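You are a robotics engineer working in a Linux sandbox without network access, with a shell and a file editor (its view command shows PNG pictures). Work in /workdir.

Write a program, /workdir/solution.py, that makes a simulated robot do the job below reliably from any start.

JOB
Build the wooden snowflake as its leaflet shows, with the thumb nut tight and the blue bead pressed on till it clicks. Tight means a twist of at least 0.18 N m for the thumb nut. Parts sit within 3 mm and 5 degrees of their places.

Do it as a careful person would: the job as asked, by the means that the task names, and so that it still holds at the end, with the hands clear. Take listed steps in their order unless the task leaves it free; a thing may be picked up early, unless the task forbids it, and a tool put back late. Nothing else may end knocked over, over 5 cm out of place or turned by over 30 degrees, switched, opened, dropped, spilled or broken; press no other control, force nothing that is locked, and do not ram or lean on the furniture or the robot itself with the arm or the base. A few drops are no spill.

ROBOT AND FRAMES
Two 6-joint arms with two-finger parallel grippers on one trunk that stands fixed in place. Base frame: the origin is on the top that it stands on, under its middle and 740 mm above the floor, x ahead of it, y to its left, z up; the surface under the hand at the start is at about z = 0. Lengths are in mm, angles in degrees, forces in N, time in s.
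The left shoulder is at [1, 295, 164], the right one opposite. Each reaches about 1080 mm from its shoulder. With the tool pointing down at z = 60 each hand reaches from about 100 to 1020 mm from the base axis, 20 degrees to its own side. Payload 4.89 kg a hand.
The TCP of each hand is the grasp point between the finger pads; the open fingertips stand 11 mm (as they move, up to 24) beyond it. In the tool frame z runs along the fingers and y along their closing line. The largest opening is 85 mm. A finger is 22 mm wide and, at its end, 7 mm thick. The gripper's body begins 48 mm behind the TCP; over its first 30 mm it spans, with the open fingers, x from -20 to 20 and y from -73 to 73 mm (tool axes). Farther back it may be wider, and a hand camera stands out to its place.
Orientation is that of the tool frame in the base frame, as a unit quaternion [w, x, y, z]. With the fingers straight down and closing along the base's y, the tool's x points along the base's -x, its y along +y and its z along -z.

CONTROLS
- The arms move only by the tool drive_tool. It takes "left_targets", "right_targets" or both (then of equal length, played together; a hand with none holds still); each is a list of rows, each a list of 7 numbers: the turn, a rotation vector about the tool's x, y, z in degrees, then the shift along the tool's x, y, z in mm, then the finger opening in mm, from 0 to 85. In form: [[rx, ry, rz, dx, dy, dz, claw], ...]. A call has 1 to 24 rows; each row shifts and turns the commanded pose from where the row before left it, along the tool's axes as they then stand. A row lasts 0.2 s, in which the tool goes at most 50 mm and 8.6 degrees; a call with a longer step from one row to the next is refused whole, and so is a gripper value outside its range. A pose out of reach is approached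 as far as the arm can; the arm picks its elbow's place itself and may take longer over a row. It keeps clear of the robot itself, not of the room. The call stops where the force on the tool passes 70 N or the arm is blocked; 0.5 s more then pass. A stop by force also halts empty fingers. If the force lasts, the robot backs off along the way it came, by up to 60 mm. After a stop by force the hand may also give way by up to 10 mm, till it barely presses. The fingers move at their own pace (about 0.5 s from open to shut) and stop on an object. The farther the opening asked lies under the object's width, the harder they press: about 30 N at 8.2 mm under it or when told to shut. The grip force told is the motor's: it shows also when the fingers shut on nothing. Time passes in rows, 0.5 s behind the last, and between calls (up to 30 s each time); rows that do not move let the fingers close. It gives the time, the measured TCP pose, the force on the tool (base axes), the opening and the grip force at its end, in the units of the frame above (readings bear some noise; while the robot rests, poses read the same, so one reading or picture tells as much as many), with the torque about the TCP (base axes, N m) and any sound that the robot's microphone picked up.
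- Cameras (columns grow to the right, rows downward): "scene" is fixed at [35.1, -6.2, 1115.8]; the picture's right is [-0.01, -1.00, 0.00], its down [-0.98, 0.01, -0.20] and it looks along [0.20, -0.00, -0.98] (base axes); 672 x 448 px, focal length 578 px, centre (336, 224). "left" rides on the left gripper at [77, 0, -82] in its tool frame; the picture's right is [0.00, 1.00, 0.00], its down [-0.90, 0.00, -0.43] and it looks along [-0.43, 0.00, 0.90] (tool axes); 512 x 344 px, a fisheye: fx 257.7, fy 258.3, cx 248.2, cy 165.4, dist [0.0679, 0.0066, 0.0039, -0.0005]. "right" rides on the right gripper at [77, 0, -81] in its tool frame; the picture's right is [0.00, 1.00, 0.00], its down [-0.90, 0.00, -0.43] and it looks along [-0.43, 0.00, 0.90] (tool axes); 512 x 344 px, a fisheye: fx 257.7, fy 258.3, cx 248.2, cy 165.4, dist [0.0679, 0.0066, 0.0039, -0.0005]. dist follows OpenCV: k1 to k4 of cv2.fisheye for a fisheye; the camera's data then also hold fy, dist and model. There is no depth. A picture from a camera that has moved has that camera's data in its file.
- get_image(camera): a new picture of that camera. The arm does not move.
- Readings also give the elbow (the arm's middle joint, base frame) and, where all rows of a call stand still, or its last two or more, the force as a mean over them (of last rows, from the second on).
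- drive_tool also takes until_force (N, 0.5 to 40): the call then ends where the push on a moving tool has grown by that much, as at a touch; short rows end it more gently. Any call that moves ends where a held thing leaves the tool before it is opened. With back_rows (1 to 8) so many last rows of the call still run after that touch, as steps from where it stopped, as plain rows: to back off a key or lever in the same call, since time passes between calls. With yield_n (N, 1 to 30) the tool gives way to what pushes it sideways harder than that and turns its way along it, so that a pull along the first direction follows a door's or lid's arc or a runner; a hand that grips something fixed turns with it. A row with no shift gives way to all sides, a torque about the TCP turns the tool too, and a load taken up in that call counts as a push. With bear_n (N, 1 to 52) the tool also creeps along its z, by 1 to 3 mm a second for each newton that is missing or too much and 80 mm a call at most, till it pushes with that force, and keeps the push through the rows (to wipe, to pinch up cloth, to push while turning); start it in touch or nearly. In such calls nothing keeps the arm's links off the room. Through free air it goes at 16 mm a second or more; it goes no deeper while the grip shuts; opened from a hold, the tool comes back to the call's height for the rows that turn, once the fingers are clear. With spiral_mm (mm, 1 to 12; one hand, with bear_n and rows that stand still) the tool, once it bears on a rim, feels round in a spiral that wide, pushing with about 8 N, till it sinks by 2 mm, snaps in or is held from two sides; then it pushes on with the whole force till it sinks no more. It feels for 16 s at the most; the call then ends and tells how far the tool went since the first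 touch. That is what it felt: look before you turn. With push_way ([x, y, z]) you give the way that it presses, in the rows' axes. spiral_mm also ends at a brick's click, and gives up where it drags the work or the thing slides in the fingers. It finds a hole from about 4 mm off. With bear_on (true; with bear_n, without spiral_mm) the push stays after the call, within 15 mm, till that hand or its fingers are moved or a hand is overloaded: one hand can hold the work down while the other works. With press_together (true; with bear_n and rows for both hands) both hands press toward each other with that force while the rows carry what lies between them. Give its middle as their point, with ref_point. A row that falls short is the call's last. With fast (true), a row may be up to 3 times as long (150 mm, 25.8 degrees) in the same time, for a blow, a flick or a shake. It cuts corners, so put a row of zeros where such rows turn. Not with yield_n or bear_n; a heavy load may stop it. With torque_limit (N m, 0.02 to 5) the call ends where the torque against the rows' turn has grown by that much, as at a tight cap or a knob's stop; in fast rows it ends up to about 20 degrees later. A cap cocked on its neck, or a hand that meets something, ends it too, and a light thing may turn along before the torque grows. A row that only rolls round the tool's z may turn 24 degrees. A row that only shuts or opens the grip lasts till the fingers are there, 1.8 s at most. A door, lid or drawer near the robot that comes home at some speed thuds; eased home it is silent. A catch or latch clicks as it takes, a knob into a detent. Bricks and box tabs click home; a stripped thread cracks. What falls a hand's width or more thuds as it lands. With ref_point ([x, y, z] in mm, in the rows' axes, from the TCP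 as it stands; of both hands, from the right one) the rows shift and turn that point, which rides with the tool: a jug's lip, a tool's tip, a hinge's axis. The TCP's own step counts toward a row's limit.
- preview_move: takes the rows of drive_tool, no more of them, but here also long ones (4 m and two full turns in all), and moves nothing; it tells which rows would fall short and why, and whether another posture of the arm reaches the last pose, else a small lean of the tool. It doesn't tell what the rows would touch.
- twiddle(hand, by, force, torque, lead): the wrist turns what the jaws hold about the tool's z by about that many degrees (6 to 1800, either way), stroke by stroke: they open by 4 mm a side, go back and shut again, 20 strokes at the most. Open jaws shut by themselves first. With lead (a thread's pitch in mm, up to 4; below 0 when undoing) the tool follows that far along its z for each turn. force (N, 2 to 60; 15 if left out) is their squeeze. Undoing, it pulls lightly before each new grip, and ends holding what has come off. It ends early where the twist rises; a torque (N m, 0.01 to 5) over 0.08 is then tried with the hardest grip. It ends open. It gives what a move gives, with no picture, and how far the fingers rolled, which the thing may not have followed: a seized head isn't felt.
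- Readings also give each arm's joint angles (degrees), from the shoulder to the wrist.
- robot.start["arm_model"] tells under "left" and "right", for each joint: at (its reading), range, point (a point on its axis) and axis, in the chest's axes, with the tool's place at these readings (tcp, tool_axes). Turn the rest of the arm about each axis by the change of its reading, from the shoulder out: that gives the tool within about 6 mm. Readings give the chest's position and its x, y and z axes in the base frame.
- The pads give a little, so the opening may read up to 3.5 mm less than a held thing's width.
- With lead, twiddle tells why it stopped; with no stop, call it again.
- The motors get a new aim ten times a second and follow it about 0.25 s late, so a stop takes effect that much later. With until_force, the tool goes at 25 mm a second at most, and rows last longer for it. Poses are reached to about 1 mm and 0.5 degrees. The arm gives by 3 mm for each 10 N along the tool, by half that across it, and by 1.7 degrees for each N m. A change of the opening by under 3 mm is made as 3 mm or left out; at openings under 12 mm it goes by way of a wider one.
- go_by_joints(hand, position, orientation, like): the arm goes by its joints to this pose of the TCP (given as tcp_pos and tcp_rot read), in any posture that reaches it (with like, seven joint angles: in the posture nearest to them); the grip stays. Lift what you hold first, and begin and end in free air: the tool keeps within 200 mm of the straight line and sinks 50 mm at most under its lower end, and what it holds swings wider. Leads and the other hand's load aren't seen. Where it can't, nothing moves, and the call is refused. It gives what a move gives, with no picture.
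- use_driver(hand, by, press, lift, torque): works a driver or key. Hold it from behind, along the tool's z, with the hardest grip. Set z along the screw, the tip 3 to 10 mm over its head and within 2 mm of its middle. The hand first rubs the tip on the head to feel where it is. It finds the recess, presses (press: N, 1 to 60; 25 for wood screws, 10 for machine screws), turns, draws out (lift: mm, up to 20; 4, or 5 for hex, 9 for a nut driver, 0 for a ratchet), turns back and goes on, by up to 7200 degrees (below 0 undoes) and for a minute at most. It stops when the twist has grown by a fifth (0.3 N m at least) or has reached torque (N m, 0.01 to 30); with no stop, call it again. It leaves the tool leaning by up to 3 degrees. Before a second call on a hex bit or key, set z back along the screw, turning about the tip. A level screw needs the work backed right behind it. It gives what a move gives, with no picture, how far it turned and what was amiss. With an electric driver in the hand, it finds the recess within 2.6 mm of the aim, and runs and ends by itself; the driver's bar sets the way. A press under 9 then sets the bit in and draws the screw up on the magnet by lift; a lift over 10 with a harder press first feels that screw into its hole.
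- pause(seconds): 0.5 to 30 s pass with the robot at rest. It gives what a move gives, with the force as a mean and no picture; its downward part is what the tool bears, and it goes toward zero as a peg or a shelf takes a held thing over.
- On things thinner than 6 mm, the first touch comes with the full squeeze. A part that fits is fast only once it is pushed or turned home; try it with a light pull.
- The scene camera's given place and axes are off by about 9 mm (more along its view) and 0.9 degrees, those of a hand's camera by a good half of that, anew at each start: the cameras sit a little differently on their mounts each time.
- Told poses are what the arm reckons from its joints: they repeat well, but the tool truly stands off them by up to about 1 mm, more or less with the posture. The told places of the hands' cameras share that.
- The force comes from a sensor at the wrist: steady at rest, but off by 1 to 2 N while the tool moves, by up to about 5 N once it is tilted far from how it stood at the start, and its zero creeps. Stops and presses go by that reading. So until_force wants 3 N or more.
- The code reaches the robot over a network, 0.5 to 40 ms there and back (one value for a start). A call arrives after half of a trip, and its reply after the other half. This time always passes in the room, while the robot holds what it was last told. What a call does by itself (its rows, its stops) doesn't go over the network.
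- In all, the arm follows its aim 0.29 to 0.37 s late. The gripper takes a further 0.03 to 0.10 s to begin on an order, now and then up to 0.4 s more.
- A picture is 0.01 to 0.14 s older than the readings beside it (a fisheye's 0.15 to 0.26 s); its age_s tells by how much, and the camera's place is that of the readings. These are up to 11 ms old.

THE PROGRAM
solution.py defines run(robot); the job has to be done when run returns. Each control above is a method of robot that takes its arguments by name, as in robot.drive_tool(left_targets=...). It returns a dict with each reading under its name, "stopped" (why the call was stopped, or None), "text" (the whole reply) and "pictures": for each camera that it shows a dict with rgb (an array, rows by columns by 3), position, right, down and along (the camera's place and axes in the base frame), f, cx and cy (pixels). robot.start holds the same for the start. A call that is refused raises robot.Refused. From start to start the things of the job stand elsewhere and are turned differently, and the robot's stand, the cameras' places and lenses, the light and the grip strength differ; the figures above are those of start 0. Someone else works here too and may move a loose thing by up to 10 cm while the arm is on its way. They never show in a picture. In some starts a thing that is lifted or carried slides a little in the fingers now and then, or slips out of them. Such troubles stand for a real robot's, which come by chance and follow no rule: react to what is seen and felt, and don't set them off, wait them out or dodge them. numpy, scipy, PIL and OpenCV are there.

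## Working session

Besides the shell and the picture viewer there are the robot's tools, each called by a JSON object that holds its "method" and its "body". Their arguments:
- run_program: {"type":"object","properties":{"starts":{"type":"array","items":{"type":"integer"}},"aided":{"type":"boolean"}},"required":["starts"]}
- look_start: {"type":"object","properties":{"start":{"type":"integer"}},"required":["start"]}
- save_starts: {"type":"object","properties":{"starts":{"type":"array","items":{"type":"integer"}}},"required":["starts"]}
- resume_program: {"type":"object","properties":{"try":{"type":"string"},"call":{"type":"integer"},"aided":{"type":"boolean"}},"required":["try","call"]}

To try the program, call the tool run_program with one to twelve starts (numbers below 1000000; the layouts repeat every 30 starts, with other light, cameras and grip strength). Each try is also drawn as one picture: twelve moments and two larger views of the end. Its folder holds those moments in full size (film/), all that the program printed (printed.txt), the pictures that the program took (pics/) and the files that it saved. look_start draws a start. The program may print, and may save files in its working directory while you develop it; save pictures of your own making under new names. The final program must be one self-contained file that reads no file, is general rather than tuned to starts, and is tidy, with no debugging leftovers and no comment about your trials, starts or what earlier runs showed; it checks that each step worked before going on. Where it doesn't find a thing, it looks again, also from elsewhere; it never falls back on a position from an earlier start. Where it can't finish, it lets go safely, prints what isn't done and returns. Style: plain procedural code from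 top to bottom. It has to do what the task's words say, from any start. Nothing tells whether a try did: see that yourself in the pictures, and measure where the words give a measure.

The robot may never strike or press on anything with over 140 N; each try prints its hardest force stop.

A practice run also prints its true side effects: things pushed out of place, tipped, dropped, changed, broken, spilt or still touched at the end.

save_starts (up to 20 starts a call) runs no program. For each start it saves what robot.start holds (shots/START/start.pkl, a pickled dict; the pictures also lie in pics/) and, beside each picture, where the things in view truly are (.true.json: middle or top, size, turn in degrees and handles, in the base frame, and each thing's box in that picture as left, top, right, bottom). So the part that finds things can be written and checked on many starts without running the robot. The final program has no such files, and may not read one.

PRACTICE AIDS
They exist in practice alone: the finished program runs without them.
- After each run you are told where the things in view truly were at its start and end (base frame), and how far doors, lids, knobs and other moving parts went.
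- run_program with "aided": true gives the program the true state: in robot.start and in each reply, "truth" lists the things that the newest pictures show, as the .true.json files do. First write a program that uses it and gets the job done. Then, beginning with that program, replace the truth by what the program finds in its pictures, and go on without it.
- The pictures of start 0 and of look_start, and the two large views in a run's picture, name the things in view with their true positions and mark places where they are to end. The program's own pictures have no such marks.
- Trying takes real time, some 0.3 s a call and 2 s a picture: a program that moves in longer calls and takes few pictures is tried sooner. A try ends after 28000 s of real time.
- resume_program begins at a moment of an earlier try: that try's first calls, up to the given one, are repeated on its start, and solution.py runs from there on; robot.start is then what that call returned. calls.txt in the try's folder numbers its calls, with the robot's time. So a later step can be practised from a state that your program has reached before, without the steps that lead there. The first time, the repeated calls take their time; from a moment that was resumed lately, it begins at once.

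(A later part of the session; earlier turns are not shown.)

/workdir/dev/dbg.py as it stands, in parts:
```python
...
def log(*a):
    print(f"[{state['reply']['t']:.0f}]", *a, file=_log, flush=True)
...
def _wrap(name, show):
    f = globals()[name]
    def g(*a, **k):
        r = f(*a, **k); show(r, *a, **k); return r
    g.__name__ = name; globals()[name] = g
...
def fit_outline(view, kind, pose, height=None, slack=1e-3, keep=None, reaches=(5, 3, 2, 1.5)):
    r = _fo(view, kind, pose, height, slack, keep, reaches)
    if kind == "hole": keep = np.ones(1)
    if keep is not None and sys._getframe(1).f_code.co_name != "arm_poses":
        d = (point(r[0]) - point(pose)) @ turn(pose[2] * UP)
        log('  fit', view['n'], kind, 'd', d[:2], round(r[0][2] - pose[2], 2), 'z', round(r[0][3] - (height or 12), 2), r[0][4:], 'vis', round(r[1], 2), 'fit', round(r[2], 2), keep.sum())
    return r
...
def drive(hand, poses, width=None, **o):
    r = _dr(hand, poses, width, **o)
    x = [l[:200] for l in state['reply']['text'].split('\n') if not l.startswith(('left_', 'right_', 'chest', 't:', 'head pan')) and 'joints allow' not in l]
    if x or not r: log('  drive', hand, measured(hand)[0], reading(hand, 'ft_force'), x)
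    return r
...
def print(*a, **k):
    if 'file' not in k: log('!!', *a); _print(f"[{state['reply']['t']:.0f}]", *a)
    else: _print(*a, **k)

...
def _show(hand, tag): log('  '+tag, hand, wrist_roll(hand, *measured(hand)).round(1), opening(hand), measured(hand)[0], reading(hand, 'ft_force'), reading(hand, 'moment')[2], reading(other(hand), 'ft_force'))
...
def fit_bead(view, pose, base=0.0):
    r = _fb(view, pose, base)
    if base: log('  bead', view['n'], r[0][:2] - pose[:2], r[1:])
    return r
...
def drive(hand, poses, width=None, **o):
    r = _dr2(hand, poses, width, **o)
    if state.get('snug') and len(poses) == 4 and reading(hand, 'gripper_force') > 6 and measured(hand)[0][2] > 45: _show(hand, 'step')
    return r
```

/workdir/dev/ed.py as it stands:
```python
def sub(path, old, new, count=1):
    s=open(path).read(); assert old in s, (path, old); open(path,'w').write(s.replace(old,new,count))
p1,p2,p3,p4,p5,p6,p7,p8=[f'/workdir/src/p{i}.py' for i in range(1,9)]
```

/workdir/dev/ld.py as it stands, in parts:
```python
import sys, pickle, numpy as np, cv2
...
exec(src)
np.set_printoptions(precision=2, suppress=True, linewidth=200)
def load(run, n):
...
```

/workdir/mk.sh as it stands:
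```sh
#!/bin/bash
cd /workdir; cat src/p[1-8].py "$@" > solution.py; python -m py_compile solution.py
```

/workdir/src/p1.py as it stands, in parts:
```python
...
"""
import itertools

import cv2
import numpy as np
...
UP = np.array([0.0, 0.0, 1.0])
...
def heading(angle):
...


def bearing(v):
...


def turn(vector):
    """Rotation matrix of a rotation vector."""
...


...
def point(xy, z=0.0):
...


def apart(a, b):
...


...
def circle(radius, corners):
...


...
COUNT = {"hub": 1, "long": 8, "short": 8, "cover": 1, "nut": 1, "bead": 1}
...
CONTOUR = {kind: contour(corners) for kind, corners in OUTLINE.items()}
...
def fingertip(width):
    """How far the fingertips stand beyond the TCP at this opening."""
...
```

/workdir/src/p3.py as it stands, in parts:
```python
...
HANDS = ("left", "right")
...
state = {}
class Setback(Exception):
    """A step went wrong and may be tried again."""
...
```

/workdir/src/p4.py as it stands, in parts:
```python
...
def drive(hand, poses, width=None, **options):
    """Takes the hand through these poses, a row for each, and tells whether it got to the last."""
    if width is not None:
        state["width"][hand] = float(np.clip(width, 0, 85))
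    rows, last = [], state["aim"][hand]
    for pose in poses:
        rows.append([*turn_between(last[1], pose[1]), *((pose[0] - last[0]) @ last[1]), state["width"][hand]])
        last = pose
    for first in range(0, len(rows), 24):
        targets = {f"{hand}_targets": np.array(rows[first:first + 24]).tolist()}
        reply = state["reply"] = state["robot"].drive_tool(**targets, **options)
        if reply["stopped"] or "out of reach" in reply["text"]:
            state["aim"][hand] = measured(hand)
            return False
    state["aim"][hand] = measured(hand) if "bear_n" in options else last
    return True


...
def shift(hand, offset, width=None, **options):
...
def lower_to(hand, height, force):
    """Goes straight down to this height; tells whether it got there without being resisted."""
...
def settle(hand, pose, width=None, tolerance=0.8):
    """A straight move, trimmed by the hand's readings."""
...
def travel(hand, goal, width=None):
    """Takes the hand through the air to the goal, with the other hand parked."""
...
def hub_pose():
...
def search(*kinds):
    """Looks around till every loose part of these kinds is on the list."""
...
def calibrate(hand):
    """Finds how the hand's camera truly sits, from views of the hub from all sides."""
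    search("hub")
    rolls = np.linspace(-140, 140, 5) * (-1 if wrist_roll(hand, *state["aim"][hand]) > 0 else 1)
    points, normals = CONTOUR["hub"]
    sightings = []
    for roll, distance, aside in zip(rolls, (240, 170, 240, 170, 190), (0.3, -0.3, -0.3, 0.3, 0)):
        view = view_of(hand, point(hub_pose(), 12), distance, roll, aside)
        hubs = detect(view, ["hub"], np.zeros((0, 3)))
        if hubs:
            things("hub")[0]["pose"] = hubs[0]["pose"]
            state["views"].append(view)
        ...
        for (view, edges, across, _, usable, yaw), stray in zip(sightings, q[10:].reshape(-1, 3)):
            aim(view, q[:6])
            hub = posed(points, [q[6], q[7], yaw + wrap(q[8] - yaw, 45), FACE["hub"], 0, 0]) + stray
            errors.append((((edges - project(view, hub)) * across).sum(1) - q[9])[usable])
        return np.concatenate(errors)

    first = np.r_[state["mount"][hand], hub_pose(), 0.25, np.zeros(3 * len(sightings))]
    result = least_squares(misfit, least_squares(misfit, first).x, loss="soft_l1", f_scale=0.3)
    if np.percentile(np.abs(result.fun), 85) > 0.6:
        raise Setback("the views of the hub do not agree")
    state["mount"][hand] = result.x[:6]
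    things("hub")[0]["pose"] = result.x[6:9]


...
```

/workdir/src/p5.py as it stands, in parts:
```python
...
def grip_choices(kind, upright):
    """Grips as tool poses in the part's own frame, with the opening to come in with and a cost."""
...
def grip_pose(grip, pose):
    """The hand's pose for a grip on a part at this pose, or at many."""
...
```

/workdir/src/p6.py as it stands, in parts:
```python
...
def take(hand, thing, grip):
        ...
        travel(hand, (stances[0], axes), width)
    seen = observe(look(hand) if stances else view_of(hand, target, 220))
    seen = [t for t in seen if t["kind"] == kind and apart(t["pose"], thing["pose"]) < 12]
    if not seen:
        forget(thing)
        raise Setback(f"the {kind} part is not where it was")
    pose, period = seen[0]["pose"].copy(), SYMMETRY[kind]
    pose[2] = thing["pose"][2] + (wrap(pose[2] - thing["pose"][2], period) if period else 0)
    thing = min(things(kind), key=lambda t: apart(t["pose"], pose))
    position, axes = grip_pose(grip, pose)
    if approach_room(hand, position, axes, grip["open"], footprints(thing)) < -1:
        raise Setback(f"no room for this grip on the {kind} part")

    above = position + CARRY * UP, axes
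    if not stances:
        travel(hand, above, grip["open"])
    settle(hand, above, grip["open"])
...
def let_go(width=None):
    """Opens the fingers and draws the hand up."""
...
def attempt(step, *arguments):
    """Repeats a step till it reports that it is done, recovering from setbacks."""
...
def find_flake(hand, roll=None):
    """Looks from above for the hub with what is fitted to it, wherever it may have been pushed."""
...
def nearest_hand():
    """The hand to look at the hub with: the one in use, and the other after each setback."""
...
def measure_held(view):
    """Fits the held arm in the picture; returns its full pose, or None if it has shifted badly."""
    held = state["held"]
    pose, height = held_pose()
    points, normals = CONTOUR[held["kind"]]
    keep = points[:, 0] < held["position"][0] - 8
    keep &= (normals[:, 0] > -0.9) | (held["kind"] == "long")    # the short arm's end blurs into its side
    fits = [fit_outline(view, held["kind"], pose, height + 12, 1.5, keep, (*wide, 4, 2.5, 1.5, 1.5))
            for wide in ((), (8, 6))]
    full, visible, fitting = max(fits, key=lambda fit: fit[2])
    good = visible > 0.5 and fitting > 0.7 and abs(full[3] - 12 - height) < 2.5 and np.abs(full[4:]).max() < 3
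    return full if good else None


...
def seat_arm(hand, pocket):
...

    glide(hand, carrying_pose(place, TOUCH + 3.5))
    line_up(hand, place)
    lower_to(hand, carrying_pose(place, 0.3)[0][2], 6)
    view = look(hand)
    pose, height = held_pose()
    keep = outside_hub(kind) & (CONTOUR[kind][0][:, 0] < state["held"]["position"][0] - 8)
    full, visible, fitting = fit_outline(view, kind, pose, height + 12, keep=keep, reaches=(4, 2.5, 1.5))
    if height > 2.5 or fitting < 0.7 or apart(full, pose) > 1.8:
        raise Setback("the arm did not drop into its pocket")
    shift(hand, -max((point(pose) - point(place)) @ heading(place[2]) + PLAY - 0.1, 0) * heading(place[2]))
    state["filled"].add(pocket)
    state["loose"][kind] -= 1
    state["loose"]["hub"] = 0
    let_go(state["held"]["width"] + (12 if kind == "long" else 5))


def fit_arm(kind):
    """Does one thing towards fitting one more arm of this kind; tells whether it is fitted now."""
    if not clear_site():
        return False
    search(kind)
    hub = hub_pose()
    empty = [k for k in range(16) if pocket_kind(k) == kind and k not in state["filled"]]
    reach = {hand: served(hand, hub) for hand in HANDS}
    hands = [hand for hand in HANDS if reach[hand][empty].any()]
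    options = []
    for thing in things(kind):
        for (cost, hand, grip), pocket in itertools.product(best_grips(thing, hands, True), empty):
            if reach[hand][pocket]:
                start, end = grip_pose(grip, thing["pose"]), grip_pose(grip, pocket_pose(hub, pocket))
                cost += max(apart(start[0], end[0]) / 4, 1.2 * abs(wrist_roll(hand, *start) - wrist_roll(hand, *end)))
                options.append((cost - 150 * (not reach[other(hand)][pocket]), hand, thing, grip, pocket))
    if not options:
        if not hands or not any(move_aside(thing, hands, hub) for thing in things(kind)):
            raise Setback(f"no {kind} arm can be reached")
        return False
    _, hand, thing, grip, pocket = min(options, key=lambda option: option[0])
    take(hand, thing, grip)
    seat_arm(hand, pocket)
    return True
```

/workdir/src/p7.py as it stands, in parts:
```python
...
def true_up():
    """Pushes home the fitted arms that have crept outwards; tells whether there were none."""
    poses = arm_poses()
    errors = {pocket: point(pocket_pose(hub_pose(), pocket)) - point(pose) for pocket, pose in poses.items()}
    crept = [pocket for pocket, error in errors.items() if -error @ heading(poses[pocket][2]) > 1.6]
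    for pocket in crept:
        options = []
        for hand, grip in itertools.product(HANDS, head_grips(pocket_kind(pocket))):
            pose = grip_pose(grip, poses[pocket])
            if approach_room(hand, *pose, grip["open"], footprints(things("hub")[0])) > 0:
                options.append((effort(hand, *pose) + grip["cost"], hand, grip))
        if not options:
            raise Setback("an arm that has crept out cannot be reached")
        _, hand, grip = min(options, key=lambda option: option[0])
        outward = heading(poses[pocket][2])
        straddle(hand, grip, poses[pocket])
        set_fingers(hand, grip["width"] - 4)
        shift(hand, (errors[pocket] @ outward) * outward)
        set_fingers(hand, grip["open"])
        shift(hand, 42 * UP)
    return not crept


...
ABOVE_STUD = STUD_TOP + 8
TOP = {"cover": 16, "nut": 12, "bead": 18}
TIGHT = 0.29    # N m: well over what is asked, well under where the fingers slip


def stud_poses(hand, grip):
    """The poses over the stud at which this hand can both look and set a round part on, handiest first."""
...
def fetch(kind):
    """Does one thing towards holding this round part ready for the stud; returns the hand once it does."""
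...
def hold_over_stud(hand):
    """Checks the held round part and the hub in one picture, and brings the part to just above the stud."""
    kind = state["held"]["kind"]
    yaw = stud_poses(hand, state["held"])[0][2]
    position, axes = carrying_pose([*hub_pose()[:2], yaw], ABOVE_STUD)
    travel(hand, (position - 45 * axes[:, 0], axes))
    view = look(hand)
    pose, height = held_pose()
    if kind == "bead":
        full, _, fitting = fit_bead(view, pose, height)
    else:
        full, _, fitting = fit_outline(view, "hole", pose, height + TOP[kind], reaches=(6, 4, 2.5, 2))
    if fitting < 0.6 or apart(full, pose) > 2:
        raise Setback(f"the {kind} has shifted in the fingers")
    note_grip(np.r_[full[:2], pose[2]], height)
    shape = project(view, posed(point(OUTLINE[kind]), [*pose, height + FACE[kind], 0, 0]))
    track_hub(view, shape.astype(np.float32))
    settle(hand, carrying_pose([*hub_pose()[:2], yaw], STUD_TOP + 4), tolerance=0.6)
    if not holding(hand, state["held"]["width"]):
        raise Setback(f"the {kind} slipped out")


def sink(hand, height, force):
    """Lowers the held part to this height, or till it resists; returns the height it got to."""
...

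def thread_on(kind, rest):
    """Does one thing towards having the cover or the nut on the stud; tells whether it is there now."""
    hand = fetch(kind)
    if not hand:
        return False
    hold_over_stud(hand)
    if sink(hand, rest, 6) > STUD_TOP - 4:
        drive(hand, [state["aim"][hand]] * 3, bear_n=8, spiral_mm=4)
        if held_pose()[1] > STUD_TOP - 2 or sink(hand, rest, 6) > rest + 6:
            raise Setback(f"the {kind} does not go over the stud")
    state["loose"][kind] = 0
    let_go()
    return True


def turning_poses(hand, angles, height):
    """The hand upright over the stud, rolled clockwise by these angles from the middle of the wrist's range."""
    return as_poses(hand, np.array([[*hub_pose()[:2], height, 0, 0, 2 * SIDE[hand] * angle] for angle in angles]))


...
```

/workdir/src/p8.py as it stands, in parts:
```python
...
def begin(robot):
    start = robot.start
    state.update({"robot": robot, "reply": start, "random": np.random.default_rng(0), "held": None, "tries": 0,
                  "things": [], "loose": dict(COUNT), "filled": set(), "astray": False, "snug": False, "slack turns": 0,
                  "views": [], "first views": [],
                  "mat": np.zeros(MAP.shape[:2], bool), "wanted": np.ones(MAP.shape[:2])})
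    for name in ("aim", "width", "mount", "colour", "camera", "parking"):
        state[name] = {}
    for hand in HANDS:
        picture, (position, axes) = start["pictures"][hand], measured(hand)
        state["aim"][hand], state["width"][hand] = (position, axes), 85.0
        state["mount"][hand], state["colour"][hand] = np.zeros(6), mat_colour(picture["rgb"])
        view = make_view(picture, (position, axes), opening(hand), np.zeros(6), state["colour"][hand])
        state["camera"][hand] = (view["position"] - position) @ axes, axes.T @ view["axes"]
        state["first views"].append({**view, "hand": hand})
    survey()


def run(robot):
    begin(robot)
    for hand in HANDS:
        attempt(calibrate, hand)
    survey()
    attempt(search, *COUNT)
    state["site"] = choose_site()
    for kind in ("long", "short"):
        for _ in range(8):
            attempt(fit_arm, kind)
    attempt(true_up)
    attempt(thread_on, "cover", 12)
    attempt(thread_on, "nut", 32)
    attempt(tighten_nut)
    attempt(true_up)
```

View /workdir/pics/a.png

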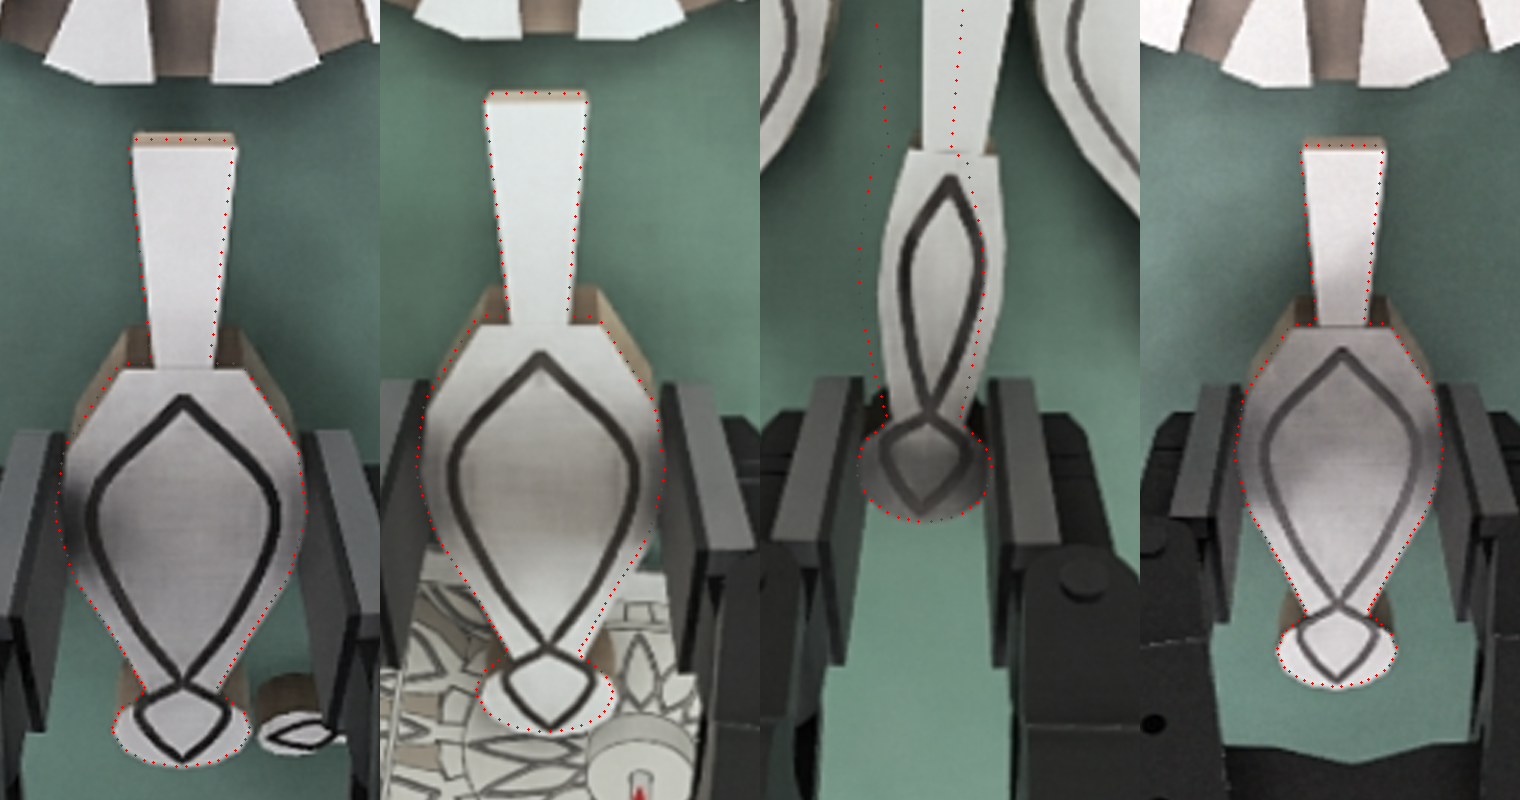

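```bash
cd /workdir && cat > dev/t10.py <<'E'
exec(open('/workdir/dev/ld.py').read())
import re,glob,os
cases=[]
for run in ['012_start0','012_start2','014_start0','014_start5','018_start1','018_start3']:
    for n,k in sorted({(int(m[1]),m[2]) for m in re.finditer(r'fit (\d+) (long|short) d .* (\d+)\n',open(f'/workdir/runs/{run}/log.txt').read()) if int(m[3])>55}):
        v,p=load(run,n); cases.append((run,n,k,v,p))
print(len(cases))
def variant(name,kind,x):
    P,N=CONTOUR[kind]; front=P[:,0]<x-8; end=P[:,0]<P[:,0].min()+0.2
    return {'old':front&((N[:,0]>-0.9)|(kind=='long')),'noend':front&~end,'flanks':front&(N[:,0]>-0.9),'head':(front&~end)|(P[:,0]>max(x+14,40))}[name]
for kind in('long','short'):
  for name in ('old','noend','flanks','head'):
    R=[]
    for run,n,k,v,p in cases:
        if k!=kind: continue
        held=p['held']; position,axes=p['pose']
        yaw = bearing((axes @ held["axes"].T)[:, 0]); o = position - turn(yaw * UP) @ held["position"]; pose=np.r_[o[:2],yaw]
        keep=variant(name,k,held['position'][0])
        fits=[fit_outline(v,k,pose,o[2]+12,1.5,keep,(*w,4,2.5,1.5,1.5)) for w in ((),(8,6))]
        f,vis,fit=max(fits,key=lambda f:f[2]); d=(point(f)-point(pose))@turn(yaw*UP)
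        R.append([d[0],d[1],f[2]-yaw,f[3]-12-o[2],f[4],f[5],fit])
        if fit<0.85 or abs(R[-1][3])>1.8: print('   ',run,n,np.array(R[-1]))
    R=np.array(R); print(kind,name,len(R),np.median(R,0),R.std(0))
E
python dev/t10.py
```

```text
120Traceback (most recent call last):
  File "/workdir/dev/t10.py", line 17, in <module>
    yaw = bearing((axes @ held["axes"].T)[:, 0]); o = position - turn(yaw * UP) @ held["position"]; pose=np.r_[o[:2],yaw]
                          ~~~~^^^^^^^^
TypeError: 'NoneType' object is not subscriptable
```

```bash
cd /workdir && sed -i "s/if k!=kind: continue/if k!=kind or not p['held']: continue/" dev/t10.py && python dev/t10.py
```

```text
120
    014_start5 39 [-0.99  0.73  0.53  4.1  -0.11  0.05  0.95]
    018_start1 32 [-1.81  0.35 -0.07  4.3  -0.04 -0.05  0.87]
long old 52 [ 0.31  0.07 -0.18  0.31 -0.32 -0.    1.  ] [0.62 0.45 0.58 0.8  0.18 0.05 0.03]
long noend 52 [ 0.62  0.08 -0.2  -0.28 -0.25 -0.01  1.  ] [0.52 0.45 0.58 0.17 0.15 0.04 0.01]
long flanks 52 [ 0.43  0.08 -0.21  0.06 -0.06 -0.    1.  ] [0.52 0.45 0.57 0.07 0.11 0.03 0.01]
    012_start2 47 [ 0.3   0.04  0.55  0.13  0.   -0.05  0.82]
    014_start5 45 [-0.32  0.95 -0.35  0.39 -0.1  -0.03  0.8 ]
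long head 52 [ 0.55  0.05 -0.14 -0.19 -0.17 -0.02  0.99] [0.51 0.46 0.56 0.25 0.32 0.13 0.05]
    014_start5 70 [10.94  2.03  4.61 -0.33 -0.02  0.01  0.25]
short old 64 [-0.13  0.08  0.23 -0.1   0.02  0.01  1.  ] [1.48 0.63 1.25 0.24 0.17 0.03 0.09]
short noend 64 [-0.25  0.08  0.05 -0.08 -0.14  0.01  1.  ] [0.54 0.65 1.28 0.23 0.18 0.03 0.01]
    014_start5 70 [10.94  2.03  4.61 -0.33 -0.02  0.01  0.25]
short flanks 64 [-0.13  0.08  0.23 -0.1   0.02  0.01  1.  ] [1.48 0.63 1.25 0.24 0.17 0.03 0.09]
short head 64 [-0.25  0.08  0.05 -0.08 -0.14  0.01  1.  ] [0.54 0.65 1.28 0.23 0.18 0.03 0.01]
```

```bash
cd /workdir && cat > /tmp/e1.py <<'E'
exec(open('/workdir/dev/ed.py').read())
sub(p4,'''    if np.percentile(np.abs(result.fun), 85) > 0.6:
        raise Setback("the views of the hub do not agree")''','''    if np.percentile(np.abs(result.fun), 85) > 0.6 or np.abs(result.x[10:]).max() > 1.2:
        raise Setback("the views of the hub do not agree")''')
sub(p4,'''        reply = state["reply"] = state["robot"].drive_tool(**targets, **options)
''','''        reply = state["reply"] = state["robot"].drive_tool(**targets, **options)
        state["clicked"] |= bool(re.search("heard:.*(click|snap)", reply["text"]))
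''')
sub(p1,'import itertools\n','import itertools\nimport re\n')
sub(p6,'''    points, normals = CONTOUR[held["kind"]]
    keep = points[:, 0] < held["position"][0] - 8
    keep &= (normals[:, 0] > -0.9) | (held["kind"] == "long")    # the short arm's end blurs into its side
''','''    along = CONTOUR[held["kind"]][0][:, 0]
    keep = (along < held["position"][0] - 8) & (along > along.min() + 0.2)    # the tenon's end blurs into its side
''')
sub(p6,'apart(full, pose) > 1.8:','apart(full, pose) > 1.2:')
sub(p6,'''    search("hub")
    if state["astray"]:''','''    search(*COUNT)
    if state["astray"]:''')
sub(p6,'''    search(kind)
    hub = hub_pose()''','''    hub = hub_pose()''')
sub(p7,'''    search(kind)
    thing = min''','''    thing = min''')
sub(p7,'''    crept = [pocket for pocket, error in errors.items() if -error @ heading(poses[pocket][2]) > 1.6]
    for pocket in crept:''','''    out = {pocket: -error @ heading(poses[pocket][2]) for pocket, error in errors.items()}
    crept = sorted((pocket for pocket in out if out[pocket] > 1.6), key=out.get)
    for pocket in sorted(crept[-4:]):''')
sub(p7,'''        outward = heading(poses[pocket][2])
''','')
sub(p7,'''(errors[pocket] @ outward) * outward)''','''(0.3 - out[pocket]) * heading(poses[pocket][2]))''')
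sub(p7,'''        full, _, fitting = fit_bead(view, pose, height)
''','''        full, fitting = fit_bead(view, pose, height)[0], 1    # the pads' reflections fray its silhouette
''')
s=open(p7).read()
a=s.index('def thread_on('); b=s.index('def turning_poses')
s=s[:a]+'''def thread_on(kind):
    """Does one thing towards having a round part on the stud; tells whether it is there now.

    Where the part catches on the stud's tip it is tried again a little to each side.
    """
    hand = fetch(kind)
    if not hand:
        return False
    hold_over_stud(hand)
    position, axes = state["aim"][hand]
    state["clicked"] = False
    for offset in (0 * UP, *point(circle(0.9, 5)), *point(circle(1.8, 8))):
        if offset.any():
            shift(hand, (position[2] - state["aim"][hand][0][2]) * UP)
            settle(hand, (position + offset, axes), tolerance=0.6)
        if any(sink(hand, REST[kind] + 0.3, force) < REST[kind] + 1.8 for force in (6, 10)):
            state["loose"][kind] = 0
            let_go()
            return True
    raise Setback(f"the {kind} does not go over the stud")


'''+s[b:]
s=s.replace('''TOP = {"cover": 16, "nut": 12, "bead": 18}
''','''TOP = {"cover": 16, "nut": 12, "bead": 18}
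REST = {"cover": 12, "nut": 33.5, "bead": 43}    # how far down the stud each goes by its own weight
''')
s=s.rstrip('\n')+'''


def press_bead():
    """Presses the bead home with the shut fingers, harder and harder till it clicks."""
    grip = grip_choices("bead", True)[0]
    hands = [hand for hand in (nearest_hand(), *HANDS) if len(stud_poses(hand, grip))]
    if not hands:
        raise Setback("the bead cannot be reached")
    hand = hands[0]
    find_flake(hand)
    axes = grip_pose(grip, stud_poses(hand, grip)[0])[1]
    top = REST["bead"] + TOP["bead"] + fingertip(0)
    travel(hand, (point(hub_pose(), top + 25), axes), 0)
    settle(hand, (point(hub_pose(), top + 6), axes))
    if lower_to(hand, top - 6, 5):
        state["loose"]["bead"] = 1
        raise Setback("the bead is not on the stud")
    for force in (20, 35, 52):
        if not state["clicked"]:
            drive(hand, [state["aim"][hand]] * 8, bear_n=force)
    shift(hand, 35 * UP)
    if not state["clicked"]:
        raise Setback("the bead has not clicked")


'''
open(p7,'w').write(s)
sub(p8,'''    attempt(thread_on, "cover", 12)
    attempt(thread_on, "nut", 32)
    attempt(tighten_nut)
    attempt(true_up)
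''','''    attempt(thread_on, "cover")
    attempt(thread_on, "nut")
    attempt(tighten_nut)
    attempt(thread_on, "bead")
    attempt(press_bead)
    attempt(true_up)
    for hand in HANDS:
        attempt(park, hand)
''')
sub(p8,'"snug": False,','"snug": False, "clicked": False,')
sub(p8,'''    attempt(true_up)
    attempt(thread_on, "cover")''','''    attempt(true_up)
    attempt(thread_on, "cover")''')
E
python /tmp/e1.py && cat >> dev/dbg.py <<'E'
def _truth(tag):
    t = state['reply'].get('truth')
    if t: log(tag, [(x.get('name'), x.get('middle') or x.get('top')) for x in t if 'arm' not in str(x.get('name'))])
_wrap('press_bead', lambda r: _show(nearest_hand(), 'pressed'))
_ls = least_squares
def least_squares(*a, **k):
    r = _ls(*a, **k)
    if 'loss' in k: log('  strays', np.abs(r.x[10:]).max().round(2), np.percentile(np.abs(r.fun), 85).round(2))
    return r
E
./mk.sh dev/dbg.py
```

```text
(no output)
```

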